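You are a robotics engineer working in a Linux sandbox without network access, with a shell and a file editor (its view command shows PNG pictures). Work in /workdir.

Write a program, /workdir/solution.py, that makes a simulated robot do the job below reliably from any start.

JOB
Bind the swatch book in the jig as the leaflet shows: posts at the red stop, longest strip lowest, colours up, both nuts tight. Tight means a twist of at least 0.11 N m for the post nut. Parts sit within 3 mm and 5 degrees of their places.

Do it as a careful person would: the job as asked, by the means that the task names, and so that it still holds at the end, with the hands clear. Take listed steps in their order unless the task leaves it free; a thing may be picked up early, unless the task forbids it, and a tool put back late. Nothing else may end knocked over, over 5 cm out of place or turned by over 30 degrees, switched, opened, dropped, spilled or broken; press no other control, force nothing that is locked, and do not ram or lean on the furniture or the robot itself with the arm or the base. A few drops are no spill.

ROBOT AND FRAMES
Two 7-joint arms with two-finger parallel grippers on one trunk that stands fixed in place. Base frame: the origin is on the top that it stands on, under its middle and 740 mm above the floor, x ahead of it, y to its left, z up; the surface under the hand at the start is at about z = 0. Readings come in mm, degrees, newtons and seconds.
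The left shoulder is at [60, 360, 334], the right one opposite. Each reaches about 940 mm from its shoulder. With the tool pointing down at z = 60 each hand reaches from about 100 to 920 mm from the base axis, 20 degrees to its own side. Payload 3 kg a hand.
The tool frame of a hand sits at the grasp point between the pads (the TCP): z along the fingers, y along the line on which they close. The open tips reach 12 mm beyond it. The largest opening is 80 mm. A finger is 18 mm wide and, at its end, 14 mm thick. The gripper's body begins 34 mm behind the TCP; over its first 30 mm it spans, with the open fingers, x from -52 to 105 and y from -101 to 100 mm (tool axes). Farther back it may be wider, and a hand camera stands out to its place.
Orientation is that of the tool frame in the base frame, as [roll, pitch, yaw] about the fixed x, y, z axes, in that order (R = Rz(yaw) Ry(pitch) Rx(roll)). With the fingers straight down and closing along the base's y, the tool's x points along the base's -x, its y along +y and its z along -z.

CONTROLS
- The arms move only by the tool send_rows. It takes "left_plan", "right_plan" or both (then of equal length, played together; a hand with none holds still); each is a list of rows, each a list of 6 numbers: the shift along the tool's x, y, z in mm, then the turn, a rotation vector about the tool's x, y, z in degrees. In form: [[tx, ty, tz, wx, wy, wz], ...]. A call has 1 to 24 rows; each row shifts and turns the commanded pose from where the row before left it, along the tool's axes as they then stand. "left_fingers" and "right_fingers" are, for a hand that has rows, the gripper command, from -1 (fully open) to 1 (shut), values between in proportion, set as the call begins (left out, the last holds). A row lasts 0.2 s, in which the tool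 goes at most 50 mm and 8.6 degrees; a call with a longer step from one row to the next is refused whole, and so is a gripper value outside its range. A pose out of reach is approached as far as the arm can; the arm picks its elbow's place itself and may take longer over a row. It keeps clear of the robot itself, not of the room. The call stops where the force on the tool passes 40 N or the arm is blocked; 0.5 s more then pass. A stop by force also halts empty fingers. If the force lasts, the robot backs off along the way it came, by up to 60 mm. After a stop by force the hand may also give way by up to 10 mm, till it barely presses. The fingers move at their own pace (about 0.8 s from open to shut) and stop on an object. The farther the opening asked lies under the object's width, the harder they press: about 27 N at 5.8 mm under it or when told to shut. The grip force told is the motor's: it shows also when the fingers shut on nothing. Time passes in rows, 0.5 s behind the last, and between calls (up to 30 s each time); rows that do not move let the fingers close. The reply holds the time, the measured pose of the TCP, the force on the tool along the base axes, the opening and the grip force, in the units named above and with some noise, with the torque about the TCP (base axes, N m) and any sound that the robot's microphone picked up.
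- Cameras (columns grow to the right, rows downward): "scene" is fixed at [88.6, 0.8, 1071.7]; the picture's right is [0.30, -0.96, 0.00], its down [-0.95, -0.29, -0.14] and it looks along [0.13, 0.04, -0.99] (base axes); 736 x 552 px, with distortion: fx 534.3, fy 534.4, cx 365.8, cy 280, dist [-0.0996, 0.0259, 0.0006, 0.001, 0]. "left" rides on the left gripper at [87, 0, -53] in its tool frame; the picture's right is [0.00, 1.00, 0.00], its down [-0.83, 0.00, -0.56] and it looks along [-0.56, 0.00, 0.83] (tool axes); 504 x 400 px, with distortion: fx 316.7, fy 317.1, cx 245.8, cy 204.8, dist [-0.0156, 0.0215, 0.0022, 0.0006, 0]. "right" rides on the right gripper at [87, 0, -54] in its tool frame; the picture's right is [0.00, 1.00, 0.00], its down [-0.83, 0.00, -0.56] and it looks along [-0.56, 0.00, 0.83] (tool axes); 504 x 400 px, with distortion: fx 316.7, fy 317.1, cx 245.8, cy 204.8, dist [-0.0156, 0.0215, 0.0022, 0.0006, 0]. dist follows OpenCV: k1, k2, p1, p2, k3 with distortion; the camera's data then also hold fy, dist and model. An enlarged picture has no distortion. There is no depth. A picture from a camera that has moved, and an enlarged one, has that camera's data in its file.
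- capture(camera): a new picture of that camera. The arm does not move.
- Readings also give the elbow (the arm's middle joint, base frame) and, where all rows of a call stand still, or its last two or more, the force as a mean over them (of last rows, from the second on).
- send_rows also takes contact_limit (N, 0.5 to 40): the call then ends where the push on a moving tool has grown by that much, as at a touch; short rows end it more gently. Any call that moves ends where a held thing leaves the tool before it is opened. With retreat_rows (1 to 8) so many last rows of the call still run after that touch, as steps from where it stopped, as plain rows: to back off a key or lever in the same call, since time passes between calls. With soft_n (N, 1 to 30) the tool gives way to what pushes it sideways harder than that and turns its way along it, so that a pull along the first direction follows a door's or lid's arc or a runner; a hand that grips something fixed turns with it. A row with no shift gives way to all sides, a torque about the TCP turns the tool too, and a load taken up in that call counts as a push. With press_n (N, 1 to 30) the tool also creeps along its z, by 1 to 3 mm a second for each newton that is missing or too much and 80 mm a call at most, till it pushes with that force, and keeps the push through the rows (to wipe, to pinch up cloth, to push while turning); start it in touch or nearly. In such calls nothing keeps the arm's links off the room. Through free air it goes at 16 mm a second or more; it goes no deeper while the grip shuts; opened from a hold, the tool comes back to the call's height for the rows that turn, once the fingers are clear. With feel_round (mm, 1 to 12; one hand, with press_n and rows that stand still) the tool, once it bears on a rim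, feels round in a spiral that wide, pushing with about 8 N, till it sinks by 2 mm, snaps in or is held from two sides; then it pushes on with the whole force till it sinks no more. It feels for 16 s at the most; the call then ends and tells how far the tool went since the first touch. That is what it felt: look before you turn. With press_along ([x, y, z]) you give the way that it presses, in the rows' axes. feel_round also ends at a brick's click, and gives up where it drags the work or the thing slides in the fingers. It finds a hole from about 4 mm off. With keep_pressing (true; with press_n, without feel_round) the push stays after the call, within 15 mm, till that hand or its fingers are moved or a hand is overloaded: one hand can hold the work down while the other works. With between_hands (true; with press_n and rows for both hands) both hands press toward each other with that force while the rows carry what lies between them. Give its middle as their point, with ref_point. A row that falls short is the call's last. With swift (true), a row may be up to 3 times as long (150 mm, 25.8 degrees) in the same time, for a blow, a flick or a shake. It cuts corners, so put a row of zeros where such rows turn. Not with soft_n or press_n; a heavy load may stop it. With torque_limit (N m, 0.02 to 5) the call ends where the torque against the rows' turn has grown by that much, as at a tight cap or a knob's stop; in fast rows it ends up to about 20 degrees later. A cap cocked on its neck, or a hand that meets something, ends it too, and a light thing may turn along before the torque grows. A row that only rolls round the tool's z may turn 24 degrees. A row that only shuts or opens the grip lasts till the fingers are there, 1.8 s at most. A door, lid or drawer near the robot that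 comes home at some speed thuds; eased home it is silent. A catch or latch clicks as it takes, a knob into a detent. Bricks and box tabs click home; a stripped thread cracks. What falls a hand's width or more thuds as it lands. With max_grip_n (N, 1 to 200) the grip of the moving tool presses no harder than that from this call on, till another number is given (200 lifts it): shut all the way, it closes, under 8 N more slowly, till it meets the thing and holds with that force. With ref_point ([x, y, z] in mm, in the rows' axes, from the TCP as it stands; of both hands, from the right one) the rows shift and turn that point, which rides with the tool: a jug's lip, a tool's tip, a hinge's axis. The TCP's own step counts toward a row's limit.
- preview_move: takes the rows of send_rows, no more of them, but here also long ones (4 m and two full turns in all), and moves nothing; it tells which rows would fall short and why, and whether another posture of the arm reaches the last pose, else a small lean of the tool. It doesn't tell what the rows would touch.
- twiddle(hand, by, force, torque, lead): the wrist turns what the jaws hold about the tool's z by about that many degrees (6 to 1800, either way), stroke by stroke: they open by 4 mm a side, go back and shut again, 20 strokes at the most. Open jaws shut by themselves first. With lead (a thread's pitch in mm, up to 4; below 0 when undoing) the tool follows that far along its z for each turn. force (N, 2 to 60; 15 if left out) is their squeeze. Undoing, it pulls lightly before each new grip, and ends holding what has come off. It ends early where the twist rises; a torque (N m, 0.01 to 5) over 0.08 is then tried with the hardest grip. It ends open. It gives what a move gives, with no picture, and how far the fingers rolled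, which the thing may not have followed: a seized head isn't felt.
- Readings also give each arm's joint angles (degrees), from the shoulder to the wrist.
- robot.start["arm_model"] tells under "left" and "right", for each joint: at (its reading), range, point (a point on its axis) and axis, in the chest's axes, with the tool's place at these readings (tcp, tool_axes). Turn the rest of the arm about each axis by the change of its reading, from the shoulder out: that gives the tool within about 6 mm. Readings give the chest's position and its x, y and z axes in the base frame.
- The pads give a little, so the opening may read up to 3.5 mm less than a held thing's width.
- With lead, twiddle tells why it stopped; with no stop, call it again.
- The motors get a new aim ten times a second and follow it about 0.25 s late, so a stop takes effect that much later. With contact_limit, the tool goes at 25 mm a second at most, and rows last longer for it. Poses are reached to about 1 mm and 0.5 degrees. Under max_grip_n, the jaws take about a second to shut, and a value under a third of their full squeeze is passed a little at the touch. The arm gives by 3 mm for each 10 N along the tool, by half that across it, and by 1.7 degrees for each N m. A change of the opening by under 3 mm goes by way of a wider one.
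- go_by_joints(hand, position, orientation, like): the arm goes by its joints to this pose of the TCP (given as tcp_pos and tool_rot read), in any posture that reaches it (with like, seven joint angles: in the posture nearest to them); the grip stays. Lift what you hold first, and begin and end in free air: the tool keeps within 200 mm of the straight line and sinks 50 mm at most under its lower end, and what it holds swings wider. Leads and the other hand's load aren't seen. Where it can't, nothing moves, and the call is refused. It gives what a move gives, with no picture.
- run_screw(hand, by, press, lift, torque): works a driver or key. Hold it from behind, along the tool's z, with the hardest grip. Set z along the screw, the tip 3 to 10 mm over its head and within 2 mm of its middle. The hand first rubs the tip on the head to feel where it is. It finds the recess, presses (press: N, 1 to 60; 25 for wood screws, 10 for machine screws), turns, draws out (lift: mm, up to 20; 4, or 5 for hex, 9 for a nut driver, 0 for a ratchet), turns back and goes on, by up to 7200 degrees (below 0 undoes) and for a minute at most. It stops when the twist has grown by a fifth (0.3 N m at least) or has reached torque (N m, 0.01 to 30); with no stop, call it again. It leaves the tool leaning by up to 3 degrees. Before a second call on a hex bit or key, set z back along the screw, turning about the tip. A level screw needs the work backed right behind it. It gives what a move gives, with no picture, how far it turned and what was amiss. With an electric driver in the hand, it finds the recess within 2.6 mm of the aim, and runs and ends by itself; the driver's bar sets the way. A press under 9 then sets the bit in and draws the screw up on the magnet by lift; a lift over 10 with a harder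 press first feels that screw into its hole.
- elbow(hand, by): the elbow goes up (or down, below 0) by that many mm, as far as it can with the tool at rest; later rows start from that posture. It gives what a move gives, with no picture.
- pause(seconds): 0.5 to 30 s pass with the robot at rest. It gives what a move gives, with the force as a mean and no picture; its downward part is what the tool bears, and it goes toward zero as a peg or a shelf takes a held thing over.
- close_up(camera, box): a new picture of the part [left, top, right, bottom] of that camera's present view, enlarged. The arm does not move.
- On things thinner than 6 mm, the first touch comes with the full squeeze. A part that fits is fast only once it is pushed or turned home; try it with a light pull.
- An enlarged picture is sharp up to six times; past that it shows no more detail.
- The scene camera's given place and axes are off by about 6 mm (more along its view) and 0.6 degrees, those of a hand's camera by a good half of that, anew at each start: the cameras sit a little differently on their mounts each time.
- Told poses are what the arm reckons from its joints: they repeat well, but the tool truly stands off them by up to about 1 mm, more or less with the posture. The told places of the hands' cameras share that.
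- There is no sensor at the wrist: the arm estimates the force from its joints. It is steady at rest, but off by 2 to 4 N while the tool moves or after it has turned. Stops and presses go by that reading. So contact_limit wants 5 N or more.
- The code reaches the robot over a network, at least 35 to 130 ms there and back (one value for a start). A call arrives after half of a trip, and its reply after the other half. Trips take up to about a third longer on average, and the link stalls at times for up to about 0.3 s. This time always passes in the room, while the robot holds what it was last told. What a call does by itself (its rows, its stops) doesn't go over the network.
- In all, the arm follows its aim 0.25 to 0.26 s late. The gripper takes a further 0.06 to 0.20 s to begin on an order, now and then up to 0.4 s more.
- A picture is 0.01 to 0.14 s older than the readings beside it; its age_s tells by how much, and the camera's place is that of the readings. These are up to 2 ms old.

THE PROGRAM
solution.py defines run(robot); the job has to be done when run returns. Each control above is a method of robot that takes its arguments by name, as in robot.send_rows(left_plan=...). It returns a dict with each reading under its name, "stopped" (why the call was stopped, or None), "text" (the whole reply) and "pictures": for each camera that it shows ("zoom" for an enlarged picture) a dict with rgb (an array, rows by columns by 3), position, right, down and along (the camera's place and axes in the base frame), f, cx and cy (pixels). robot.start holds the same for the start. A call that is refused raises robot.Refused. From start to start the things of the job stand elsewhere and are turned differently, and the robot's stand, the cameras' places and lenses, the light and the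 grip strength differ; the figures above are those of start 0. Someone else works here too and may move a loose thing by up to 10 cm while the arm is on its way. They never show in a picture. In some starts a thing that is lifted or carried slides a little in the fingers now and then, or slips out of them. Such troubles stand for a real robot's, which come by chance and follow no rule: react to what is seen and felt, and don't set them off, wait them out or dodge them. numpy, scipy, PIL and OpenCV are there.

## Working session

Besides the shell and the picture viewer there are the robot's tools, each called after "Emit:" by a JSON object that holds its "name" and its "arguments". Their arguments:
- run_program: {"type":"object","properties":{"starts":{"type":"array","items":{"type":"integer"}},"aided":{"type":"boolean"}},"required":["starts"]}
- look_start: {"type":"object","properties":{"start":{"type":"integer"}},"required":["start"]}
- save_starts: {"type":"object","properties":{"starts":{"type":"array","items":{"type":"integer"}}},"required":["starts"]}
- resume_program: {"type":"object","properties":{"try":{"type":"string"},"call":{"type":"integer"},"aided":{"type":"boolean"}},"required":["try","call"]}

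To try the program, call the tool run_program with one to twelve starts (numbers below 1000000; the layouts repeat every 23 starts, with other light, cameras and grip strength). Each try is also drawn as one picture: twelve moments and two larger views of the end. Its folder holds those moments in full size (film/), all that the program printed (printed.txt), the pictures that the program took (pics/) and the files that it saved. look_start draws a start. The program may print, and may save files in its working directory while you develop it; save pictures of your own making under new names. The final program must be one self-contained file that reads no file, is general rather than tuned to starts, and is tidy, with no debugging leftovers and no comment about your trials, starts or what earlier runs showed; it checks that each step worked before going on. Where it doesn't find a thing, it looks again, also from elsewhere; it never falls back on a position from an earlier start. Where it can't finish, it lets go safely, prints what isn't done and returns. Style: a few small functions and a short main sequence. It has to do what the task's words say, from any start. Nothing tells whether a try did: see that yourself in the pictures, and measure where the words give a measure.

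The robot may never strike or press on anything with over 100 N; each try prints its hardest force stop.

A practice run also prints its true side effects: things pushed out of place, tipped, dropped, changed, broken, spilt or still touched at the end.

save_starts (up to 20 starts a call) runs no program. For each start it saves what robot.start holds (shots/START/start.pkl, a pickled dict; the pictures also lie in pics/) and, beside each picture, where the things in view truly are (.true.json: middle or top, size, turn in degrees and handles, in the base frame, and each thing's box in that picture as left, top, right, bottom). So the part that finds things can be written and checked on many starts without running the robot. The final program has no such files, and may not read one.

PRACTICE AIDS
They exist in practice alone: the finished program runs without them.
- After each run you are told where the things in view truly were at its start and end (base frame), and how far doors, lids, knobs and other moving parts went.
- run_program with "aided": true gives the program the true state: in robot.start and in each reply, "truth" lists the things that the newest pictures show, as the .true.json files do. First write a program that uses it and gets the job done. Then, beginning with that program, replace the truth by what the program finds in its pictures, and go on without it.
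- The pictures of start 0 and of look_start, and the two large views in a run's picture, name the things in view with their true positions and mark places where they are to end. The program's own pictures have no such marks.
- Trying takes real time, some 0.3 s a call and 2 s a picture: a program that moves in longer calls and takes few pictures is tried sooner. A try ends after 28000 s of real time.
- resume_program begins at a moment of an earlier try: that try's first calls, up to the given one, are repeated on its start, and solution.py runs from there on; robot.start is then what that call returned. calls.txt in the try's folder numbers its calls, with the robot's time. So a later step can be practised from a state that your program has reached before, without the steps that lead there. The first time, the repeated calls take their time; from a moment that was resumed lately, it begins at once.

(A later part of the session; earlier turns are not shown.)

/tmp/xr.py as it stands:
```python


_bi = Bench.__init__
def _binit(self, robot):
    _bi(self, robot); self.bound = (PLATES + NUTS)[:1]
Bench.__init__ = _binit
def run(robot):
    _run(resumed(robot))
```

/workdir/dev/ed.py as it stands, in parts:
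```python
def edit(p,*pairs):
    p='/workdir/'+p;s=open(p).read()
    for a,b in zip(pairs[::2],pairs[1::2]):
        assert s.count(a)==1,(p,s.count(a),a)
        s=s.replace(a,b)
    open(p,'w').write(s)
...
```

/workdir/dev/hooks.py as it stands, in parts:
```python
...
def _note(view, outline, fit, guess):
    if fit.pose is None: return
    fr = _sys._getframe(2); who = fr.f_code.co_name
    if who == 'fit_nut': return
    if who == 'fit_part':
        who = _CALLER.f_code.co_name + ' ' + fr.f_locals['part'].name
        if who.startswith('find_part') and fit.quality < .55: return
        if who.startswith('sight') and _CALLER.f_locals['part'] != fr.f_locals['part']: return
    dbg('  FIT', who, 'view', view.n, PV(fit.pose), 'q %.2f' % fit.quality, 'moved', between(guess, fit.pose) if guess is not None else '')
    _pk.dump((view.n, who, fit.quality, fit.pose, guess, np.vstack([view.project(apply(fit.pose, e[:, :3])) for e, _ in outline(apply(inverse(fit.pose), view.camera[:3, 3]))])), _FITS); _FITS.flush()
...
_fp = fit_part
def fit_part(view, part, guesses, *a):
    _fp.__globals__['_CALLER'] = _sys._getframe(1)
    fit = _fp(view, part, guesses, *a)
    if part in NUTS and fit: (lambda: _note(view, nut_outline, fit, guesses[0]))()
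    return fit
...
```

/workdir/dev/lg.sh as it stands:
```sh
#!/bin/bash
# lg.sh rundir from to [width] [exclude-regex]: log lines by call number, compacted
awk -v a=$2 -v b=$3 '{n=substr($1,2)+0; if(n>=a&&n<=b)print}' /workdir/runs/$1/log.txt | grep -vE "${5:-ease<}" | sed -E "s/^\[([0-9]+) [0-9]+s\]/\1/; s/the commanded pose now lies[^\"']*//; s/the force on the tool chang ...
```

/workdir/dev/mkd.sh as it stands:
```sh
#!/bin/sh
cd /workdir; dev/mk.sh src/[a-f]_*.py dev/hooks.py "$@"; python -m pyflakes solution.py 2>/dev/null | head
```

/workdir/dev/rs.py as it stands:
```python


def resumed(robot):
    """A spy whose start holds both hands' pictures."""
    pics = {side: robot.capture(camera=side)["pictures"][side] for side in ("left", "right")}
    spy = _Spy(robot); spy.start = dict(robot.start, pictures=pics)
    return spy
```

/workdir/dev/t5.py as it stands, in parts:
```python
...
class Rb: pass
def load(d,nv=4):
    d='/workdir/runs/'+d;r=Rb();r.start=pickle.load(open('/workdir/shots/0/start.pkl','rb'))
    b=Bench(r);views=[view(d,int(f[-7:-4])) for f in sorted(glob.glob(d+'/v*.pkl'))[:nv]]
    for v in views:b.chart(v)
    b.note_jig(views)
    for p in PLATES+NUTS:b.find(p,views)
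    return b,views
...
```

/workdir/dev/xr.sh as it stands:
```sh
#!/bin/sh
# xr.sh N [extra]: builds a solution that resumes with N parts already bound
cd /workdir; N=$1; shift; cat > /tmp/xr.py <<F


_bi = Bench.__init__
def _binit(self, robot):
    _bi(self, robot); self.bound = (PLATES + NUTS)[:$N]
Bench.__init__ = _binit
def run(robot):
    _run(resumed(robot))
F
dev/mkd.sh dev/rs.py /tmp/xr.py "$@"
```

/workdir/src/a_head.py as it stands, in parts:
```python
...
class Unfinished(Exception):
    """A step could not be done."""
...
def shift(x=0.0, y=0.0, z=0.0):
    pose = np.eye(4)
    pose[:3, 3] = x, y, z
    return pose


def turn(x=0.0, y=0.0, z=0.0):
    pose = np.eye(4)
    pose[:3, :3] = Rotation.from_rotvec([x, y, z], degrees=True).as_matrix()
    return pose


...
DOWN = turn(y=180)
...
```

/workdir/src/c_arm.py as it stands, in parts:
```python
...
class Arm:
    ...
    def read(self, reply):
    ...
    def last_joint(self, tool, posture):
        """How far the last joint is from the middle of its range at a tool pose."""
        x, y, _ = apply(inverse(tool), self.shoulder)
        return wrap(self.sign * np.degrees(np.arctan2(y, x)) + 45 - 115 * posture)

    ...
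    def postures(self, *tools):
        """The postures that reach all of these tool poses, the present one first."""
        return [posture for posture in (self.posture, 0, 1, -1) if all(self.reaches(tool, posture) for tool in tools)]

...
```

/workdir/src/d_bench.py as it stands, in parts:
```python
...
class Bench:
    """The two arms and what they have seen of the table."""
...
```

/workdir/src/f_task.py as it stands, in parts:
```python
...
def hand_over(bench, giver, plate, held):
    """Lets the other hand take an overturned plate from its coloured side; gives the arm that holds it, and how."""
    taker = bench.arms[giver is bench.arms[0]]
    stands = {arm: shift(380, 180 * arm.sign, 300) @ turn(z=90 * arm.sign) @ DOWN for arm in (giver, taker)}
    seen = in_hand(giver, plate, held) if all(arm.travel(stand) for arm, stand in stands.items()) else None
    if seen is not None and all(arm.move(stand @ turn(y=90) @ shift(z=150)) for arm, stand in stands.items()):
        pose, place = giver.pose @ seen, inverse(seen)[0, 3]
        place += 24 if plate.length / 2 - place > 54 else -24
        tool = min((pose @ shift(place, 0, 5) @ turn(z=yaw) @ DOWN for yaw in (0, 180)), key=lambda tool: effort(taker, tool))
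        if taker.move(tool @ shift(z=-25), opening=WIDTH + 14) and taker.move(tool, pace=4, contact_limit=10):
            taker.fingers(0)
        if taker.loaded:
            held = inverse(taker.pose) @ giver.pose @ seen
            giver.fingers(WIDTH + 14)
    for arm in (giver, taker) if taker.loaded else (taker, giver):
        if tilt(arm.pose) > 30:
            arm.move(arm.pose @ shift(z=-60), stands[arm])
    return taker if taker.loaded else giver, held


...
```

Emit:
{"name": "resume_program", "arguments": {"try": "022_start15", "call": 94}}

```text
start 15: the program ran to its end; ended at 310 s after 50 calls; force stops 0; side effects: none; picture: runs/025_start15/film.png
truly, at the start (base frame, mm): back cover middle [396.0, 497.0, 25.0], turned 143.0 degrees; colour strip middle [265.0, -15.0, 10.0], turned -13.0 degrees; colour strip middle [182.0, 771.0, 8.0], turned -4.0 degrees; colour strip middle [268.0, 622.0, 14.0], turned -1.0 degrees; colour strip middle [267.0, 698.0, 14.0], turned -1.0 degrees; colour strip middle [270.0, 174.0, 14.0], turned -2.0 degrees; colour strip middle [270.0, 100.0, 14.0], turned 0.0 degrees; colour strip middle [260.0, 554.0, 14.0], turned 0.0 degrees; front cover middle [168.0, 264.0, 2.0], turned -10.0 degrees; post nut middle [459.0, 136.0, 12.0], turned -70.0 degrees; post nut middle [521.0, 122.0, 12.0], turned -31.0 degrees; leaflet middle [604.0, 400.0, 133.0], turned -90.0 degrees; green ink can middle [635.0, 70.0, 46.0], turned -87.0 degrees; orange ink can middle [645.0, -65.0, 46.0], turned -80.0 degrees; keeper bar middle [335.0, -110.0, 15.0], turned 0.0 degrees; thumb nut middle [400.0, -190.0, 13.0], turned -180.0 degrees
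truly, at the end (base frame, mm): back cover middle [271.0, 399.0, 36.0], turned -90.0 degrees; colour strip middle [167.0, 178.0, 9.0], turned 145.0 degrees; colour strip middle [182.0, 771.0, 8.0], turned -4.0 degrees; colour strip middle [268.0, 622.0, 14.0], turned -1.0 degrees; colour strip middle [267.0, 698.0, 14.0], turned -1.0 degrees; colour strip middle [267.0, 175.0, 16.0], turned 0.0 degrees; colour strip middle [268.0, 93.0, 14.0], turned 11.0 degrees; colour strip middle [260.0, 554.0, 14.0], turned 0.0 degrees; front cover middle [168.0, 264.0, 2.0], turned -10.0 degrees; post nut middle [459.0, 136.0, 12.0], turned -70.0 degrees; post nut middle [521.0, 122.0, 12.0], turned -31.0 degrees; rubber wheel middle [403.0, -591.0, 22.0], turned -90.0 degrees; brush wheel middle [403.0, -511.0, 22.0], turned -90.0 degrees
Stopped at: purple strip (enough). Not done: purple strip, blue strip, teal strip, green strip, yellow strip, orange strip, red strip, front cover, first nut, second nut, tightening the nuts.
```

```bash
cd /workdir && dev/lg.sh 025_start15 10 50 200 'ease<|find_part|change_post'; cat > dev/stop1.py <<'E'


_bind1 = bind; _count = [0]
def bind(bench, part):
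    if part in bench.bound: return
    if _count[0] >= 1: raise Unfinished("enough")
    _count[0] += 1; _bind1(bench, part)
E
dev/xr.sh 1 dev/stop1.py
```

```text
10 glide<travel r [359.8 20.5 439.9] [-179.9 -26.9 179.9] w 80.0 q [36 -2 7 104 18 98 43] 
11 FIT calibrate view 11 [-0.43 1.17 1.31 -0.07 0.17] q 0.78 moved [-7.63 7.17 1.25 0.14 0.1 -0.07]
12 glide<travel r [360.5 -289.9 439.2] [-180.0 -26.9 179.9] w 80.0 q [25 -28 -12 128 1 106 15] 
13 FIT find_jig view 5 [272.1 398.17 0.09 89.98 0.01] q 0.80 moved [-1.83 0.4 0.09 0. 0.01 -0.02]
13 FIT find_jig view 7 [272.84 397.97 0.02 89.93 0. ] q 0.61 moved [0.47 -0.34 0.02 0. -0. -0.07]
14 glide<travel r [240.4 -672.0 299.9] [179.9 0.0 120.0] w 80.0 q [-15 -42 -42 153 -30 64 25] 
15 glide<travel l [327.2 398.3 139.1] [179.8 -26.8 180.0] w 80.0 q [-26 -11 20 161 1 56 -7] 
16 FIT find_jig view 16 [271. 399.58 -0.32 89.82 0.02] q 0.70 moved [-0.42 -1. -0.32 -0.01 0.01 -0.18]
16 FIT fit_part purple strip view 5 [593.02 525.94 8.34 -89.94 2.31] q 0.28 moved [0.94 -0.52 -0.66 2.6 -2.53 -179.88]
16 FIT fit_part purple strip view 5 [375.72 976.64 9.93 -0.53 1.81] q 0.22 moved [-1.78 1.64 0.93 1.68 0.68 -0.52]
16 FIT fit_part purple strip view 5 [233.37 972.75 9.15 178.99 1.84] q 0.05 moved [0.87 0.25 0.15 0.99 -2.7 178.98]
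16 FIT fit_part purple strip view 7 [169.36 175.59 9.03 -34.93 6.46] q 0.99 moved [0.87 -0.1 0.03 -5.95 -8.16 -178.83]
16 FIT fit_part purple strip view 7 [149.78 191.08 8.92 143.45 2. ] q 0.35 moved [-2.68 -0.19 -0.08 -1.77 0.93 -0.57]
16 FIT fit_part purple strip view 7 [192.07 159.12 8.57 143.85 2.74] q 0.57 moved [-0.17 0.97 -0.43 -2.13 1.71 -0.18]
16 FIT fit_part purple strip view 11 [163.84 178.89 9.41 -34.53 5.01] q 1.00 moved [1.75 -0.44 0.41 -6.58 -4.21 -178.46]
16 FIT fit_part purple strip view 11 [187.41 162.84 10.79 145.77 1.39] q 0.56 moved [0.27 -0.23 1.79 -0.91 1.06 1.76]
16 FIT fit_part purple strip view 11 [146.79 190.59 9.86 145.77 1.38] q 0.24 moved [-4.6 -0.98 0.86 -1.11 0.82 1.77]
16 FIT fit_part purple strip view 13 [594.54 -404.09 9.81 89.38 3.29] q 0.58 moved [0.91 -2.04 0.81 -3.28 -0.15 -0.62]
16 FIT fit_part purple strip view 13 [526.02 -254.48 7.38 -89.89 10.37] q 0.47 moved [-1.98 -1.02 -1.62 0.45 16.25 -179.19]
16 FIT fit_part purple strip view 13 [592.63 -239.91 8.15 87.63 9.06] q 0.57 moved [-2.41 -0.13 -0.85 8.96 -1.36 -2.46]
16 >> choose back cover -> (4.6 left0 (42.0 90 0 -10 58 -5))
20 glide<travel l [272.7 443.4 90.3] [-179.4 -0.4 -0.2] w 80.0 q [-55 8 40 156 162 -18 2] 
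21 FIT sight back cover view 21 [269.98 400.42 21.62 89.57 0.8 ] q 0.58 moved [3.16 2.26 -3.97 -0.45 -0.24 -0.24]
21 >> choose back cover -> (3.0 left1 (42.0 90 0 -10 58 -5))
22 pick<fetch l [270.0 445.1 71.5] [180.0 -0.6 -0.2] w 69.9 q [-53 12 41 158 149 -15 17] 
23 FIT sight back cover view 23 [268.52 400.41 19.64 89.75 0.8 ] q 0.74 moved [-0.04 1.48 -1.97 1.38 0.39 0.18]
28 pick<fetch l [269.3 446.0 41.8] [-179.9 1.2 -0.4] w 69.9 q [-34 17 25 158 138 -11 32] {cl8} 
29 fingers<pick l [269.3 446.0 41.8] [-179.9 1.2 -0.4] w 56.9 q [-34 17 25 158 138 -11 32] 
30 pick<fetch l [269.7 445.7 72.5] [-179.8 1.2 -0.4] w 56.9 q [-53 13 42 157 148 -17 18] 
31 FIT in_hand back cover view 31 [269.68 399.78 50.2 90.01 1.06] q 0.73 moved [-0.36 -0.76 -0.05 0.27 0.12 0.26]
31 >> pick left1 back cover -> [0.77 45.99 22.13 89.58 179.83]
32 glide<travel l [235.9 501.3 84.1] [179.9 -0.1 -0.3] w 56.9 q [-78 10 47 157 155 -17 -7] 
33 FIT in_hand back cover view 33 [236.61 455.24 62.25 90.21 0.46] q 0.72 moved [-0.02 -0.15 0.19 -0.11 0.11 0.09]
33 FIT note_book view 33 [271.27 400.35 19.01 89.85 0. ] q 0.23 moved [0.77 -0.26 0.01 -0. -0. 0.03]
33 >> look_at_book left1 back cover -> [0.92 46.01 21.94 89.49 179.68]
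38 lay_in_jig<deliver l [271.0 445.4 44.8] [-179.8 0.2 -0.6] w 56.9 q [-34 16 25 158 139 -10 30] {cl8} ["stopped in row 3 (left hand): LIMIT; "] STOP
39 lay_in_jig<deliver l [271.0 445.3 43.2] [179.9 0.2 -0.8] w 56.9 q [-34 16 25 158 139 -10 30] {'press_n': 6} 
40 lay_in_jig<deliver l [270.7 445.3 42.6] [-179.8 0.2 -0.7] w 56.9 q [-32 16 23 158 139 -10 31] {'press_n': 6} 
40 >> lay_in_jig left1 back cover -> True
41 fingers<let_go l [270.7 445.3 42.6] [-179.7 0.3 -0.7] w 65.9 q [-32 16 23 158 139 -10 31] 
42 lift<let_go l [271.1 445.6 89.8] [-179.7 0.2 -0.7] w 65.9 q [-63 9 49 157 156 -19 8] 
43 lift<deliver l [271.1 445.6 89.7] [-179.7 0.2 -0.7] w 80.0 q [-63 9 49 157 156 -19 8] 
44 FIT sight back cover view 44 [271.87 399.67 21.16 89.14 3.24] q 0.76 moved [0.09 -0.87 2.16 -3.19 -0.57 -0.66]
44 >> bind back cover -> None
48 glide<travel l [240.2 671.1 300.0] [179.9 -0.1 -119.9] w 80.0 q [-55 -32 -5 154 -3 57 3] 
```

Emit:
{"name": "resume_program", "arguments": {"try": "022_start15", "call": 94, "aided": true}}

```text
start 15: the program ran to its end; ended at 806 s after 431 calls; force stops 0; side effects: none; picture: runs/026_start15/film.png
truly, at the start (base frame, mm): back cover middle [396.0, 497.0, 25.0], turned 143.0 degrees; colour strip middle [265.0, -15.0, 10.0], turned -13.0 degrees; colour strip middle [182.0, 771.0, 8.0], turned -4.0 degrees; colour strip middle [268.0, 622.0, 14.0], turned -1.0 degrees; colour strip middle [267.0, 698.0, 14.0], turned -1.0 degrees; colour strip middle [270.0, 174.0, 14.0], turned -2.0 degrees; colour strip middle [270.0, 100.0, 14.0], turned 0.0 degrees; colour strip middle [260.0, 554.0, 14.0], turned 0.0 degrees; front cover middle [168.0, 264.0, 2.0], turned -10.0 degrees; post nut middle [459.0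, 136.0, 12.0], turned -70.0 degrees; post nut middle [521.0, 122.0, 12.0], turned -31.0 degrees; leaflet middle [604.0, 400.0, 133.0], turned -90.0 degrees; green ink can middle [635.0, 70.0, 46.0], turned -87.0 degrees; orange ink can middle [645.0, -65.0, 46.0], turned -80.0 degrees; keeper bar middle [335.0, -110.0, 15.0], turned 0.0 degrees; thumb nut middle [400.0, -190.0, 13.0], turned -180.0 degrees
truly, at the end (base frame, mm): back cover middle [269.0, 400.0, 35.0], turned -90.0 degrees; colour strip middle [380.0, 181.0, 2.0], turned 90.0 degrees; colour strip middle [182.0, 771.0, 8.0], turned -4.0 degrees; colour strip middle [268.0, 622.0, 14.0], turned -1.0 degrees; colour strip middle [267.0, 698.0, 14.0], turned -1.0 degrees; colour strip middle [267.0, 175.0, 13.0], turned 0.0 degrees; colour strip middle [268.0, 93.0, 14.0], turned 11.0 degrees; colour strip middle [260.0, 554.0, 14.0], turned 0.0 degrees; front cover middle [168.0, 264.0, 2.0], turned -10.0 degrees; post nut middle [459.0, 136.0, 12.0], turned -70.0 degrees; post nut middle [521.0, 122.0, 12.0], turned -31.0 degrees; rubber wheel middle [403.0, -591.0, 22.0], turned -90.0 degrees; brush wheel middle [403.0, -511.0, 22.0], turned -90.0 degrees
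Stopped at: purple strip (I could not bring it to its place). Not done: purple strip, blue strip, teal strip, green strip, yellow strip, orange strip, red strip, front cover, first nut, second nut, tightening the nuts.
```

```bash
cd /workdir && python dev/sm.py 026_start15; dev/lg.sh 026_start15 17 75 240 'ease<|find_part|change_post'
```

```text
026_start15 | pur@0:l-1,short33,ref37,short38,ref41,ref42,short43,hand_over43,setdown47,l-1,short63,short66,short69.. | end 429 -6]
21 glide<travel l [168.4 175.6 90.2] [-174.9 -4.0 -35.2] w 80.0 q [136 14 -79 161 -153 -17 -3] 
22 FIT fit_part purple strip view 22 [167.12 179.03 10.85 -34.66 5.37] q 1.00 moved [-3.79 1.37 0.05 -1.72 -0.01 0.2 ]
22 >> choose purple strip -> (65.9 left-1 (82.5 180 0 7 50.0 1.4))
23 pick<fetch l [164.4 179.3 43.2] [-176.4 -4.1 -34.9] w 56.1 q [87 13 -37 164 -136 -4 -27] 
24 FIT fit_part purple strip view 24 [167.22 178.81 10.4 -34.7 5.24] q 0.99 moved [0.18 -0.15 -0.45 -0.14 0.06 -0.03]
29 pick<fetch l [166.3 178.1 15.4] [-176.7 -4.3 -34.7] w 56.1 q [61 18 -10 161 -143 2 -20] {cl8} 
30 fingers<pick l [166.3 178.2 15.4] [-176.8 -4.2 -35.2] w 49.1 q [61 18 -10 161 -143 2 -20] 
31 pick<fetch l [166.8 178.4 45.7] [-176.8 -4.2 -35.1] w 49.1 q [86 12 -37 164 -134 -4 -32] 
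32 FIT fit_part purple strip view 32 [167.34 178.67 40.77 -34.75 4.98] q 0.93 moved [-0.12 -0.49 0.1 -0.23 0.15 -0.13]
32 >> pick left-1 purple strip -> [-0.09 -0.25 7.96 -0.13 0.3 ]
33 glide<travel l [259.3 176.7 175.9] [-178.1 -2.8 -58.0] w 49.1 q [154 11 -117 150 -163 -33 -35] ['SHORT: row 7 (row 7: joint 5 6 at its end (1 is at the shoulder); short by 9.0 mm and 2.0 degrees)'] 
34 lift<glide l [259.1 176.5 175.9] [-178.2 -2.9 -57.9] w 49.1 q [154 11 -117 150 -163 -33 -35] 
35 swing<straighten l [259.1 176.5 175.9] [-178.2 -2.9 -57.9] w 49.1 q [154 11 -117 150 -163 -33 -35] 
36 swing<straighten l [259.1 176.5 175.9] [-178.2 -2.9 -57.9] w 49.1 q [154 11 -117 150 -163 -33 -35] 
37 REFUSED gj noway
38 glide<travel l [261.3 176.7 176.8] [-178.2 -2.9 -58.4] w 49.1 q [154 10 -117 150 -164 -33 -35] ['SHORT: row 3 (row 3: joint 5 6 at its end (1 is at the shoulder); short by 26.0 mm and 5.0 degrees)'] 
39 lift<glide l [261.3 176.8 176.8] [-178.2 -2.9 -58.4] w 49.1 q [154 11 -117 150 -164 -33 -35] 
40 swing<straighten l [261.3 176.8 176.8] [-178.2 -2.9 -58.4] w 49.1 q [154 11 -117 150 -164 -33 -35] 
41 REFUSED gj noway
42 REFUSED gj noway
43 glide<travel l [262.4 176.5 176.8] [-178.2 -2.9 -58.9] w 49.1 q [153 10 -116 149 -164 -33 -35] ['SHORT: row 3 (row 3: joint 5 6 at its end (1 is at the shoulder); short by 27.0 mm and 5.0 degrees)'] 
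43 >> hand_over left-1 purple strip -> (left-1 [-0.09 -0.25 7.96 -0.13 0.3 ])
43 >> free_spot left-1 purple strip -> [380. 180. 3. -90. 0.]
44 glide<travel l [380.4 180.0 21.9] [-179.8 -0.5 -90.0] w 49.1 q [53 35 -33 132 -131 -25 -111] 
45 set_down<deliver l [380.4 180.1 12.8] [-179.8 -0.4 -90.0] w 49.1 q [51 36 -32 132 -130 -24 -112] {cl8} 
46 fingers<let_go l [380.4 180.1 12.8] [-179.8 -0.4 -90.5] w 58.2 q [51 36 -31 132 -130 -24 -113] 
47 lift<let_go l [380.5 180.0 90.0] [-179.8 -0.5 -90.4] w 58.2 q [64 28 -45 132 -141 -33 -101] 
47 >> set_down left-1 purple strip -> None
48 lift<deliver l [380.5 180.0 89.9] [-179.8 -0.5 -90.4] w 80.0 q [64 28 -45 132 -141 -33 -101] 
49 FIT sight purple strip view 49 [380.76 180.66 2.85 -90.1 0.38] q 1.00 moved [-0.66 0.76 -0.15 0.01 0.38 -0.1 ]
49 FIT fit_part purple strip view 49 [380.76 180.66 2.89 -90.1 0.37] q 1.00 moved [0.66 -0.76 -6.11 -0.58 -0. 179.9 ]
49 FIT fit_part purple strip view 49 [380.52 158.05 2.61 -90.1 2.56] q 0.50 moved [0.55 -0.52 -6.39 -0.23 4.02 179.86]
49 FIT fit_part purple strip view 49 [380.45 205.71 3.07 -90.1 4.61] q 0.37 moved [3.21 -0.45 -5.93 -0.11 7.24 179.75]
49 FIT fit_part purple strip view 49 [380.76 180.67 3.01 -90.1 0.33] q 1.00 moved [0.67 1.74 -14.99 -0.51 -0.03 179.9 ]
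49 FIT fit_part purple strip view 49 [382.29 165.09 12.63 89.95 21.44] q 0.36 moved [7.59 0.21 -5.37 21.44 -0.16 -0.07]
49 FIT fit_part purple strip view 49 [382.6 204.69 11.4 90.03 11.64] q 0.25 moved [1.93 2.62 -6.6 10.49 -5.07 5.51]
49 FIT fit_part purple strip view 49 [384.76 181.81 25.33 89.31 3.79] q 0.28 moved [1.81 0.24 -3.67 0.77 -3.71 -0.72]
49 FIT fit_part purple strip view 49 [384.7 157.87 25.41 -89.76 2.05] q 0.36 moved [0.37 0.3 -3.59 -3.08 0.9 -179.72]
49 FIT fit_part purple strip view 49 [423.11 265.44 29.55 67.78 1.23] q 0.16 moved [0.65 -0.38 0.55 0.32 -1.19 1.78]
49 FIT fit_part purple strip view 49 [414.97 241.34 40.32 -112.41 2.97] q 0.12 moved [-1.07 -0.44 0.32 -3.8 -2.65 -178.38]
49 FIT fit_part purple strip view 49 [396.5 182.91 35.15 -108.36 0.25] q 0.14 moved [3.23 -0.53 -4.85 -0.16 0.36 179.64]
49 FIT fit_part purple strip view 49 [406.35 219.86 40.94 -112.67 2.15] q 0.17 moved [0.42 -1.29 0.94 -0.29 -3.34 -178.64]
49 FIT fit_part purple strip view 49 [405.84 218.25 50.57 -113.37 8.57] q 0.20 moved [1.03 -0.46 -1.43 -4.69 -12.57 -179.08]
49 FIT fit_part purple strip view 49 [395.09 180.94 49.83 -108.1 3.63] q 0.18 moved [0.92 0.21 -2.17 1.87 -5.38 179.84]
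49 FIT fit_part purple strip view 49 [420.67 240.03 51.01 60.94 3.27] q 0.24 moved [0.37 -0.57 -0.99 1.55 2.88 0.98]
49 >> choose purple strip -> (63.6 left-1 (66.5 0 0 7 50.0 0.2))
50 glide<travel l [380.3 166.8 89.6] [-179.7 -0.5 75.1] w 80.0 q [63 28 -40 129 -147 -33 73] 
51 glide<travel l [380.6 164.9 90.2] [-180.0 -0.7 90.1] w 80.0 q [62 28 -38 129 -149 -33 90] 
52 FIT fit_part purple strip view 52 [380.2 178.88 2.47 -90.15 0.53] q 1.00 moved [1.79 -0.56 -1.05 -0.03 -0.9 -0.05]
52 >> choose purple strip -> (62.1 left-1 (66.5 0 0 7 50.0 0.2))
53 pick<fetch l [379.9 162.8 38.8] [179.9 0.3 89.6] w 56.1 q [54 33 -31 129 -141 -27 81] 
54 FIT fit_part purple strip view 54 [380.25 179.13 2.29 -90.12 0.44] q 1.00 moved [-0.26 0.05 -1.48 -0.03 0.09 0.03]
59 pick<fetch l [380.2 163.2 12.1] [180.0 0.5 89.8] w 55.9 q [50 36 -27 128 -138 -24 78] {cl8} 
60 fingers<pick l [380.4 163.1 12.1] [179.9 0.4 89.8] w 49.4 q [50 36 -27 128 -138 -24 78] 
61 pick<fetch l [380.0 163.5 41.2] [180.0 0.4 89.8] w 49.4 q [55 33 -32 129 -140 -27 80] 
62 FIT fit_part purple strip view 62 [380.02 179.62 31.52 -90.15 0.4 ] q 0.94 moved [-0.1 0.19 -1.24 0.18 0.04 -0.04]
62 >> pick left-1 purple strip -> [16.18 -0.04 12.57 179.95 0.01]
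63 glide<travel l [378.7 166.7 118.3] [179.4 0.4 63.6] w 49.4 q [50 20 -23 129 -164 -33 79] ['SHORT: row 7 (row 7: joint 5 6 at its end (1 is at the shoulder); short by 6.0 mm and 4.0 degrees)'] 
64 lift<glide l [378.8 166.6 118.3] [179.4 0.4 63.7] w 49.4 q [50 20 -23 129 -164 -33 79] 
65 swing<straighten l [378.8 166.6 118.3] [179.4 0.4 63.7] w 49.4 q [50 20 -23 129 -164 -33 79] 
66 glide<travel l [377.9 167.7 121.8] [179.0 0.6 59.6] w 49.4 q [49 20 -23 129 -165 -32 75] ['SHORT: row 3 (row 3: joint 5 6 at its end (1 is at the shoulder); short by 5.0 mm and 3.0 degrees)'] 
67 lift<glide l [378.0 167.6 121.8] [179.0 0.6 59.6] w 49.4 q [49 20 -23 129 -165 -32 75] 
68 swing<straighten l [378.0 167.6 121.8] [179.0 0.6 59.6] w 49.4 q [49 20 -23 129 -165 -32 75] 
69 glide<travel l [377.2 169.1 127.0] [178.3 0.4 53.4] w 49.4 q [51 18 -24 130 -165 -32 68] ['SHORT: row 4 (row 4: joint 5 6 at its end (1 is at the shoulder); short by 9.0 mm and 6.0 degrees)'] 
69 >> hand_over left-1 purple strip -> (left-1 [16.18 -0.04 12.57 179.95 0.01])
69 >> free_spot left-1 purple strip -> [380. 180. 3. -90. 0.]
70 glide<travel l [379.8 163.1 21.0] [-179.8 0.3 90.0] w 49.4 q [52 36 -29 128 -138 -25 79] 
71 set_down<deliver l [379.4 164.0 12.7] [179.8 0.0 90.0] w 49.4 q [51 36 -28 129 -137 -24 78] {cl8} 
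72 fingers<let_go l [379.7 164.0 12.8] [-179.9 -0.4 90.0] w 58.4 q [52 37 -29 128 -138 -25 79] 
73 lift<let_go l [379.4 164.3 90.6] [-179.9 -0.4 90.0] w 58.4 q [62 28 -38 129 -148 -33 90] 
73 >> set_down left-1 purple strip -> None
74 lift<deliver l [379.4 164.2 90.5] [-179.9 -0.4 90.0] w 80.0 q [62 28 -38 129 -148 -33 90] 
75 FIT sight purple strip view 75 [379.17 179.44 2.42 -89.98 0.65] q 1.00 moved [0.56 -0.83 -0.58 -0.33 -0.55 0.02]
75 FIT fit_part purple strip view 75 [379.17 179.49 2.51 -89.98 0.64] q 1.00 moved [-3.01 0.83 -6.49 -0.85 0.53 -179.97]
75 FIT fit_part purple strip view 75 [379.29 155.9 2.66 -90. 1.79] q 0.37 moved [-4.1 0.71 -6.34 -0.66 2.73 -179.97]
75 FIT fit_part purple strip view 75 [378.68 203.17 3.2 90.08 5.96] q 0.44 moved [-1.83 1.32 -5.8 -5.94 0.48 0.06]
75 FIT fit_part purple strip view 75 [377.95 160.61 8.61 -89.79 16.13] q 0.40 moved [-4.39 -0.45 -9.39 -0.97 -25.22 -178.1 ]
75 FIT fit_part purple strip view 75 [379.17 179.57 2.66 -89.98 0.63] q 1.00 moved [-7.93 -1.67 -15.34 -0.84 0.52 -179.97]
75 FIT fit_part purple strip view 75 [377.71 206.25 10.37 90.24 19.13] q 0.43 moved [-3.75 -0.21 -7.63 -19.13 0.55 0.14]
75 FIT fit_part purple strip view 75 [374.52 160.7 28.22 -89.82 2.59] q 0.22 moved [-4.3 0.48 -0.78 0.99 -3.94 -179.76]
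75 FIT fit_part purple strip view 75 [375.72 187.24 28.38 -89.37 9.89] q 0.35 moved [-0.26 -0.72 -0.62 2.23 15.32 -178.83]
75 FIT fit_part purple strip view 75 [374.44 210.96 29.41 89.67 2.43] q 0.36 moved [0.96 0.56 0.41 0.63 2.34 -0.32]
75 FIT fit_part purple strip view 75 [372.92 162.47 40.57 -89.66 4.01] q 0.23 moved [-2.53 2.08 0.57 1.35 6.15 -179.58]
75 FIT fit_part purple strip view 75 [372.14 186.6 41.67 -89.69 2.87] q 0.26 moved [-0.9 2.86 1.67 2.49 -3.76 -179.6 ]
75 FIT fit_part purple strip view 75 [372.65 212.86 39.27 90.65 3.25] q 0.29 moved [2.86 2.35 -0.73 -0.28 -3.23 0.66]
75 >> choose purple strip -> (61.9 left-1 (66.5 0 0 7 50.0 0.2))
```

```bash
cd /workdir && python - <<'E'
exec(open('dev/ed.py').read())
edit('src/c_arm.py','''< 265:
''','''< 265 or (posture and tool[2, 3] > 135):
''')
edit('dev/hooks.py',"    _fp.__globals__['_CALLER'] = _sys._getframe(1)\n","    if _sys._getframe(1).f_code.co_name != 'fit_part': _fp.__globals__['_CALLER'] = _sys._getframe(1)\n",
"_CALLER.f_locals['part'] != fr.f_locals['part']","_CALLER.f_locals['part'].name != fr.f_locals['part'].name",
"fr.f_locals['part'].name\n","fr.f_locals['part'].name + ' UNDER' * (fr.f_locals['part'].paint == 'underside')\n")
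E
dev/xr.sh 1 dev/stop1.py
```

```text
(no output)
```

Emit:
{"name": "resume_program", "arguments": {"try": "022_start15", "call": 94, "aided": true}}

```text
start 15: the program ran to its end; ended at 768 s after 413 calls; force stops 3, the hardest at 40 N; side effects: none; picture: runs/027_start15/film.png
truly, at the start (base frame, mm): back cover middle [396.0, 497.0, 25.0], turned 143.0 degrees; colour strip middle [265.0, -15.0, 10.0], turned -13.0 degrees; colour strip middle [182.0, 771.0, 8.0], turned -4.0 degrees; colour strip middle [268.0, 622.0, 14.0], turned -1.0 degrees; colour strip middle [267.0, 698.0, 14.0], turned -1.0 degrees; colour strip middle [270.0, 174.0, 14.0], turned -2.0 degrees; colour strip middle [270.0, 100.0, 14.0], turned 0.0 degrees; colour strip middle [260.0, 554.0, 14.0], turned 0.0 degrees; front cover middle [168.0, 264.0, 2.0], turned -10.0 degrees; post nut middle [459.0, 136.0, 12.0], turned -70.0 degrees; post nut middle [521.0, 122.0, 12.0], turned -31.0 degrees; leaflet middle [604.0, 400.0, 133.0], turned -90.0 degrees; green ink can middle [635.0, 70.0, 46.0], turned -87.0 degrees; orange ink can middle [645.0, -65.0, 46.0], turned -80.0 degrees; keeper bar middle [335.0, -110.0, 15.0], turned 0.0 degrees; thumb nut middle [400.0, -190.0, 13.0], turned -180.0 degrees
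truly, at the end (base frame, mm): back cover middle [269.0, 400.0, 35.0], turned -90.0 degrees; colour strip middle [380.0, 180.0, 2.0], turned 90.0 degrees; colour strip middle [182.0, 771.0, 8.0], turned -4.0 degrees; colour strip middle [268.0, 622.0, 14.0], turned -1.0 degrees; colour strip middle [267.0, 698.0, 14.0], turned -1.0 degrees; colour strip middle [267.0, 175.0, 13.0], turned 0.0 degrees; colour strip middle [268.0, 93.0, 14.0], turned 11.0 degrees; colour strip middle [260.0, 554.0, 14.0], turned 0.0 degrees; front cover middle [168.0, 264.0, 2.0], turned -10.0 degrees; post nut middle [459.0, 136.0, 12.0], turned -70.0 degrees; post nut middle [521.0, 122.0, 12.0], turned -31.0 degrees; rubber wheel middle [403.0, -591.0, 22.0], turned -90.0 degrees; brush wheel middle [403.0, -511.0, 22.0], turned -90.0 degrees
Stopped at: purple strip (I could not bring it to its place). Not done: purple strip, blue strip, teal strip, green strip, yellow strip, orange strip, red strip, front cover, first nut, second nut, tightening the nuts.
```

```bash
cd /workdir && python dev/sm.py 027_start15; dev/lg.sh 027_start15 32 85 240 'ease<|find_part|change_post'
```

```text
027_start15 | pur@0:l-1,short33,ref37,short38,ref41,ref42,short43,hand_over43,setdown47,l-1,short63,short66,short69.. | end 411 N']
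32 FIT in_hand purple strip UNDER view 32 [167.5 178.9 40.28 -34.54 5.03] q 0.79 moved [-0.15 0.57 0.16 -0.05 0.36 0.16]
32 >> pick left-1 purple strip -> [-8.75 0.02 7.91 -0.11 0.41]
33 glide<travel l [257.5 175.2 173.9] [-177.5 -2.5 -57.4] w 49.6 q [152 11 -114 150 -164 -33 -33] ['SHORT: row 7 (row 7: joint 5 6 at its end (1 is at the shoulder); short by 12.0 mm and 2.0 degrees)'] 
34 lift<glide l [257.7 175.5 174.1] [-177.6 -2.5 -57.3] w 49.6 q [152 11 -114 150 -163 -33 -33] 
35 swing<straighten l [257.7 175.5 174.1] [-177.6 -2.5 -57.3] w 49.6 q [152 11 -114 150 -163 -33 -33] 
36 swing<straighten l [257.7 175.5 174.1] [-177.6 -2.5 -57.3] w 49.6 q [152 11 -114 150 -163 -33 -33] 
37 REFUSED gj noway
38 glide<travel l [260.3 176.2 175.9] [-177.6 -2.5 -57.8] w 49.6 q [152 11 -114 150 -164 -33 -34] ['SHORT: row 3 (row 3: joint 5 6 at its end (1 is at the shoulder); short by 26.0 mm and 5.0 degrees)'] 
39 lift<glide l [260.2 176.1 175.9] [-177.6 -2.5 -57.8] w 49.6 q [152 11 -114 150 -164 -33 -34] 
40 swing<straighten l [260.2 176.1 175.9] [-177.6 -2.5 -57.8] w 49.6 q [152 11 -114 150 -164 -33 -34] 
41 REFUSED gj noway
42 REFUSED gj noway
43 glide<travel l [262.0 176.3 176.5] [-177.6 -2.5 -58.4] w 49.6 q [152 11 -114 149 -164 -33 -34] ['SHORT: row 3 (row 3: joint 5 6 at its end (1 is at the shoulder); short by 27.0 mm and 5.0 degrees)'] 
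43 >> hand_over left-1 purple strip -> (left-1 [-8.75 0.02 7.91 -0.11 0.41])
43 >> free_spot left-1 purple strip -> [380. 180. 3. -90. 0.]
44 glide<travel l [380.3 171.0 21.0] [-179.8 -0.8 -89.9] w 49.6 q [53 35 -32 131 -132 -25 -109] 
45 set_down<deliver l [380.3 171.2 13.4] [179.9 -0.1 -90.0] w 49.6 q [53 37 -31 130 -132 -25 -108] {cl8} 
46 fingers<let_go l [379.8 171.3 12.7] [179.9 -0.1 -90.0] w 58.6 q [52 37 -31 130 -132 -25 -108] 
47 lift<let_go l [379.8 171.7 90.7] [179.9 -0.2 -90.0] w 58.6 q [63 28 -41 131 -145 -33 -95] 
47 >> set_down left-1 purple strip -> None
48 lift<deliver l [379.8 171.7 90.5] [179.9 -0.1 -90.0] w 79.6 q [63 28 -41 130 -145 -33 -95] 
49 FIT sight purple strip view 49 [380.78 180.18 2.76 -89.92 0.45] q 1.00 moved [-0.18 0.78 -0.24 -0.09 0.44 0.08]
49 >> choose purple strip -> (63.6 left-1 (66.5 0 0 7 50.0 0.2))
50 glide<travel l [380.9 165.4 89.9] [-180.0 -0.1 74.9] w 79.6 q [63 28 -40 129 -146 -33 72] 
51 glide<travel l [380.3 164.0 89.8] [-179.9 -0.3 89.7] w 79.6 q [61 28 -38 129 -148 -33 89] 
52 FIT sight purple strip UNDER view 52 [379.96 178.44 2.36 -89.9 0.54] q 1.00 moved [1.73 -0.82 -1.28 0.01 -0.97 0.02]
52 >> choose purple strip -> (62.2 left-1 (66.5 0 0 7 50.0 0.2))
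53 pick<fetch l [380.3 162.7 39.4] [-179.7 0.3 90.2] w 55.4 q [54 33 -31 129 -141 -27 82] 
54 FIT sight purple strip UNDER view 54 [380.24 178.85 2.4 -89.89 0.48] q 1.00 moved [-0.42 0.29 -1.4 -0.11 0.1 0. ]
59 pick<fetch l [380.8 162.7 12.2] [180.0 0.3 89.9] w 55.4 q [50 36 -27 128 -138 -24 78] {cl8} 
60 fingers<pick l [380.9 162.3 12.3] [-179.9 0.4 90.0] w 49.4 q [50 36 -27 128 -138 -24 78] 
61 pick<fetch l [379.8 162.8 41.4] [-179.9 0.4 90.0] w 49.4 q [55 33 -32 129 -140 -28 81] 
62 FIT in_hand purple strip UNDER view 62 [379.71 179.18 31.68 -89.8 0.41] q 0.91 moved [0.16 0.57 -1.12 0.28 0.04 0.09]
62 >> pick left-1 purple strip -> [16.45 -0.06 12.61 179.8 0.19]
63 glide<travel l [380.4 165.2 115.7] [179.6 0.5 67.3] w 49.4 q [50 21 -23 128 -164 -33 82] ['SHORT: row 7 (row 7: joint 5 6 at its end (1 is at the shoulder); short by 10.0 mm and 7.0 degrees)'] 
64 lift<glide l [380.3 165.2 115.6] [179.6 0.5 67.4] w 49.4 q [50 21 -23 128 -164 -33 82] 
65 swing<straighten l [380.3 165.1 115.6] [179.6 0.5 67.4] w 49.4 q [50 21 -23 128 -164 -33 82] 
66 glide<travel l [379.3 166.1 119.3] [179.2 0.8 63.4] w 49.4 q [49 20 -22 129 -164 -33 78] ['SHORT: row 3 (row 3: joint 5 6 at its end (1 is at the shoulder); short by 5.0 mm and 3.0 degrees)'] 
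67 lift<glide l [379.4 166.1 119.3] [179.2 0.8 63.4] w 49.4 q [49 20 -22 129 -164 -33 78] 
68 swing<straighten l [379.4 166.1 119.3] [179.2 0.8 63.4] w 49.4 q [49 20 -22 129 -164 -33 78] 
69 glide<travel l [379.1 167.0 122.6] [178.7 1.0 59.4] w 49.4 q [48 19 -22 129 -165 -32 74] ['SHORT: row 3 (row 3: joint 5 6 at its end (1 is at the shoulder); short by 5.0 mm and 3.0 degrees)'] 
69 >> hand_over left-1 purple strip -> (left-1 [16.45 -0.06 12.61 179.8 0.19])
69 >> free_spot left-1 purple strip -> [380. 180. 3. -90. 0.]
70 glide<travel l [379.5 164.3 20.7] [-179.8 -0.2 89.4] w 49.4 q [51 36 -28 128 -141 -25 81] 
71 set_down<deliver l [379.8 162.9 13.5] [-179.8 -0.2 89.9] w 49.4 q [51 36 -27 128 -140 -24 81] {cl8} 
72 fingers<let_go l [379.7 162.9 13.5] [-179.8 -0.2 89.9] w 58.4 q [51 36 -27 128 -140 -25 81] 
73 lift<let_go l [379.6 163.6 90.0] [-179.9 0.0 90.0] w 58.4 q [61 28 -37 129 -149 -32 90] 
73 >> set_down left-1 purple strip -> None
74 lift<deliver l [379.6 163.6 89.9] [-179.9 0.0 90.0] w 80.0 q [61 28 -37 129 -149 -32 90] 
75 FIT sight purple strip view 75 [379.5 178.77 2.32 -89.93 0.54] q 1.00 moved [1.23 -0.5 -0.68 -0.01 -0.54 0.07]
75 >> choose purple strip -> (62.3 left-1 (66.5 0 0 7 50.0 0.2))
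76 glide<travel l [380.1 162.9 89.9] [179.9 0.4 90.0] w 80.0 q [60 27 -36 129 -148 -32 90] 
77 FIT sight purple strip UNDER view 77 [379.45 178.92 2.38 -89.93 0.54] q 1.00 moved [-0.12 -0.05 -1.4 -0.08 0. 0. ]
77 >> choose purple strip -> (62.2 left-1 (66.5 0 0 7 50.0 0.2))
78 pick<fetch l [378.9 162.7 39.4] [-179.7 0.6 90.0] w 56.1 q [53 33 -30 129 -142 -27 82] 
79 FIT sight purple strip UNDER view 79 [379.49 178.99 2.35 -89.91 0.52] q 1.00 moved [-0.09 0.04 -1.45 -0.07 0.04 0.02]
84 pick<fetch l [380.2 163.1 12.1] [-180.0 0.3 90.5] w 56.1 q [50 36 -27 128 -138 -24 79] {cl8} 
85 fingers<pick l [380.5 163.0 12.1] [179.9 0.2 90.2] w 49.4 q [50 36 -27 128 -138 -24 79] 
```

```bash
cd /workdir && python - <<'E'
exec(open('dev/ed.py').read())
edit('src/f_task.py','shift(380, 180 * arm.sign, 300) @ turn(z=90 * arm.sign) @ DOWN','shift(380, 180 * arm.sign, 300) @ turn(z=-90 * arm.sign) @ DOWN','stand @ turn(y=90) @ shift(z=150)','stand @ turn(y=-90) @ shift(z=150)')
E
cat > /tmp/t.py <<'E'
exec(open('/workdir/dev/t5.py').read().split("if __name__=='__main__':\n  for d")[0])
r=Rb();r.start=pickle.load(open('/workdir/shots/0/start.pkl','rb'));b=Bench(r)
for arm in b.arms:
    s=shift(380, 180 * arm.sign, 300) @ turn(z=-90 * arm.sign) @ DOWN
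    print(arm.postures(s),arm.last_joint(s,0),arm.postures(s@turn(y=-90)@shift(z=150)),(s@turn(y=-90)@shift(z=150)).round(1))
E
python /tmp/t.py; sed -i 's/_count\[0\] += 1; _bind1(bench, part)/_count[0] += 1; _bind1(bench, part)\n_fetch1 = fetch; _fc = [0]\ndef fetch(*a):\n    _fc[0] += 1\n    if _fc[0] > 4: raise Unfinished("enough fetching")\n    return _fetch1(*a)/' dev/stop1.py; dev/xr.sh 1 dev/stop1.py
```

```text
[0, 0] -15.669456465914038 [0, 0] [[ -0.   1.   0. 380.]
 [  0.   0.  -1.  30.]
 [ -1.   0.  -0. 300.]
 [  0.   0.   0.   1.]]
[0, 0] -15.615050978156688 [0, 0] [[ -0.  -1.   0. 380.]
 [ -0.   0.   1. -30.]
 [ -1.   0.  -0. 300.]
 [  0.   0.   0.   1.]]
```

Emit:
{"name": "resume_program", "arguments": {"try": "022_start15", "call": 94, "aided": true}}

```text
start 15: the program ran to its end; ended at 402 s after 103 calls; force stops 0; side effects: none; picture: runs/028_start15/film.png
truly, at the start (base frame, mm): back cover middle [396.0, 497.0, 25.0], turned 143.0 degrees; colour strip middle [265.0, -15.0, 10.0], turned -13.0 degrees; colour strip middle [182.0, 771.0, 8.0], turned -4.0 degrees; colour strip middle [268.0, 622.0, 14.0], turned -1.0 degrees; colour strip middle [267.0, 698.0, 14.0], turned -1.0 degrees; colour strip middle [270.0, 174.0, 14.0], turned -2.0 degrees; colour strip middle [270.0, 100.0, 14.0], turned 0.0 degrees; colour strip middle [260.0, 554.0, 14.0], turned 0.0 degrees; front cover middle [168.0, 264.0, 2.0], turned -10.0 degrees; post nut middle [459.0, 136.0, 12.0], turned -70.0 degrees; post nut middle [521.0, 122.0, 12.0], turned -31.0 degrees; leaflet middle [604.0, 400.0, 133.0], turned -90.0 degrees; green ink can middle [635.0, 70.0, 46.0], turned -87.0 degrees; orange ink can middle [645.0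, -65.0, 46.0], turned -80.0 degrees; keeper bar middle [335.0, -110.0, 15.0], turned 0.0 degrees; thumb nut middle [400.0, -190.0, 13.0], turned -180.0 degrees
truly, at the end (base frame, mm): back cover middle [269.0, 400.0, 35.0], turned -90.0 degrees; colour strip middle [269.0, 405.0, 22.0], turned -90.0 degrees; colour strip middle [182.0, 771.0, 8.0], turned -4.0 degrees; colour strip middle [268.0, 622.0, 14.0], turned -1.0 degrees; colour strip middle [267.0, 698.0, 14.0], turned -1.0 degrees; colour strip middle [267.0, 175.0, 13.0], turned 0.0 degrees; colour strip middle [268.0, 93.0, 14.0], turned 11.0 degrees; colour strip middle [260.0, 554.0, 14.0], turned 0.0 degrees; front cover middle [168.0, 264.0, 2.0], turned -10.0 degrees; post nut middle [459.0, 136.0, 12.0], turned -70.0 degrees; post nut middle [521.0, 122.0, 12.0], turned -31.0 degrees; rubber wheel middle [403.0, -591.0, 22.0], turned -90.0 degrees; brush wheel middle [403.0, -511.0, 22.0], turned -90.0 degrees
Stopped at: blue strip (enough). Not done: blue strip, teal strip, green strip, yellow strip, orange strip, red strip, front cover, first nut, second nut, tightening the nuts.
```

```bash
cd /workdir && python dev/sm.py 028_start15; dev/lg.sh 028_start15 32 75 240 'ease<|find_part|change_post'
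```

```text
028_start15 | pur@0:l-1,hand_over50,setdown56,l0 | end 101 -6]
32 FIT in_hand purple strip UNDER view 32 [167.12 179.09 40.48 -34.88 5.39] q 0.95 moved [-0.34 -0.18 0.18 0.38 0.15 -0.1 ]
32 >> pick left-1 purple strip -> [-0.16 -0.16 7.65 0.15 0.22]
39 glide<travel l [380.1 179.6 299.3] [-179.9 0.0 89.8] w 49.1 q [30 -30 -1 153 0 57 -61] 
40 glide<travel r [381.3 -180.3 300.6] [-179.7 -0.3 -90.1] w 80.0 q [57 -34 -27 153 -18 59 -46] 
41 glide<travel r [381.2 -180.2 300.5] [-179.7 -0.2 -90.2] w 80.0 q [57 -34 -27 153 -18 59 -46] 
42 FIT in_hand purple strip UNDER view 42 [380.1 179.19 294.5 89.77 0.06] q 0.81 moved [-0.26 -0.18 -0.16 0.04 -0.17 0.11]
43 hand_over l [380.7 29.7 300.4] [8.0 89.8 -81.7] w 49.1 q [91 -22 -66 156 104 60 -156] 
44 hand_over r [381.1 -30.2 300.9] [-65.5 89.8 24.6] w 80.0 q [110 -92 -94 165 5 -5 -100] 
45 hand_over<deliver r [380.1 -8.3 276.3] [133.4 89.7 -136.4] w 64.0 q [116 -94 -98 162 4 -8 -103] 
46 hand_over<deliver r [381.7 16.8 276.5] [-77.8 89.9 12.5] w 64.0 q [122 -96 -98 160 3 -12 -103] {cl10} 
47 fingers<hand_over r [380.9 17.3 276.3] [-67.7 89.8 22.6] w 49.6 q [122 -96 -98 160 3 -12 -103] 
48 fingers<hand_over l [379.8 29.5 300.1] [33.0 90.0 -56.7] w 64.3 q [91 -22 -66 156 104 60 -156] 
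49 hand_over<deliver l [381.2 181.0 300.1] [179.9 0.0 90.1] w 64.3 q [26 -30 3 153 2 57 -62] 
50 hand_over<deliver r [380.9 -180.3 301.0] [-180.0 -0.2 -90.3] w 49.6 q [57 -33 -26 153 -17 59 -47] 
50 >> hand_over left0 purple strip -> (right0 [-24.53 0.04 4.63 -179.88 179.69])
51 glide<travel l [241.9 672.5 300.2] [-180.0 0.0 -120.1] w 64.3 q [-42 -33 -18 154 -11 58 9] 
52 glide<travel l [242.1 672.3 300.3] [180.0 0.1 -120.2] w 64.3 q [-42 -33 -18 154 -11 58 9] 
52 >> free_spot right0 purple strip -> [420. -40. 3. 180. 0.]
53 glide<travel r [393.9 -39.9 20.5] [179.9 0.2 -179.5] w 49.6 q [54 26 -8 142 15 13 32] 
54 set_down<deliver r [395.7 -40.4 13.4] [-179.7 0.4 -180.0] w 49.6 q [54 27 -8 141 15 12 33] {cl8} 
55 fingers<let_go r [395.7 -40.5 13.3] [-179.7 0.4 -180.0] w 58.6 q [54 27 -8 141 15 12 33] 
56 lift<let_go r [395.5 -40.5 89.6] [-179.6 0.4 180.0] w 58.6 q [59 14 -14 144 8 22 38] 
56 >> set_down right0 purple strip -> None
57 lift<deliver r [395.5 -40.5 89.6] [-179.6 0.4 180.0] w 79.6 q [59 14 -14 144 8 22 38] 
58 FIT sight purple strip view 58 [419.7 -40.69 1.19 179.78 0.52] q 0.94 moved [0.3 0.69 -1.81 0.38 -0.35 -0.22]
58 >> choose purple strip -> (15.4 left0 (82.5 180 0 7 50.0 1.4))
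59 glide<travel r [242.4 -673.6 297.9] [179.6 -0.3 120.2] w 79.6 q [-6 -47 -50 152 -37 68 30] 
60 glide<travel r [242.7 -673.3 297.7] [179.7 -0.3 120.2] w 79.6 q [-6 -47 -50 152 -37 68 30] 
61 glide<travel l [410.3 -5.0 100.4] [-179.8 -0.4 -176.9] w 80.0 q [16 20 28 136 -18 28 62] 
62 glide<travel l [419.1 -41.2 90.2] [-179.7 -0.4 179.8] w 80.0 q [19 25 27 129 -21 30 63] 
63 FIT sight purple strip view 63 [420.59 -40.31 2.38 179.6 0.47] q 0.99 moved [-0.9 -0.38 -1.27 -0.27 0.8 -0.19]
63 >> choose purple strip -> (13.1 left0 (82.5 180 0 7 50.0 1.4))
64 pick<fetch l [420.2 -40.2 39.1] [-179.8 0.4 179.6] w 56.1 q [24 32 21 127 -27 25 67] 
65 FIT sight purple strip view 65 [420.49 -40.11 2.53 179.72 0.61] q 1.00 moved [0.1 -0.21 -1.16 0.07 0.13 0.12]
70 pick<fetch l [421.2 -40.1 12.4] [-179.6 0.6 179.5] w 56.1 q [26 36 18 126 -30 22 68] {cl8} 
71 fingers<pick l [421.7 -40.2 12.4] [-179.9 0.5 179.6] w 48.9 q [26 36 18 126 -30 22 69] 
72 pick<fetch l [420.9 -39.9 41.8] [-179.9 0.5 179.6] w 48.9 q [24 31 21 127 -27 25 67] 
73 FIT in_hand purple strip view 73 [419.47 -39.8 31.98 179.44 1.14] q 0.83 moved [0.24 -0.01 -1.33 0.86 -0.13 -0.27]
73 >> pick left0 purple strip -> [1.52 0.11 9.81 -179.85 179.05]
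```

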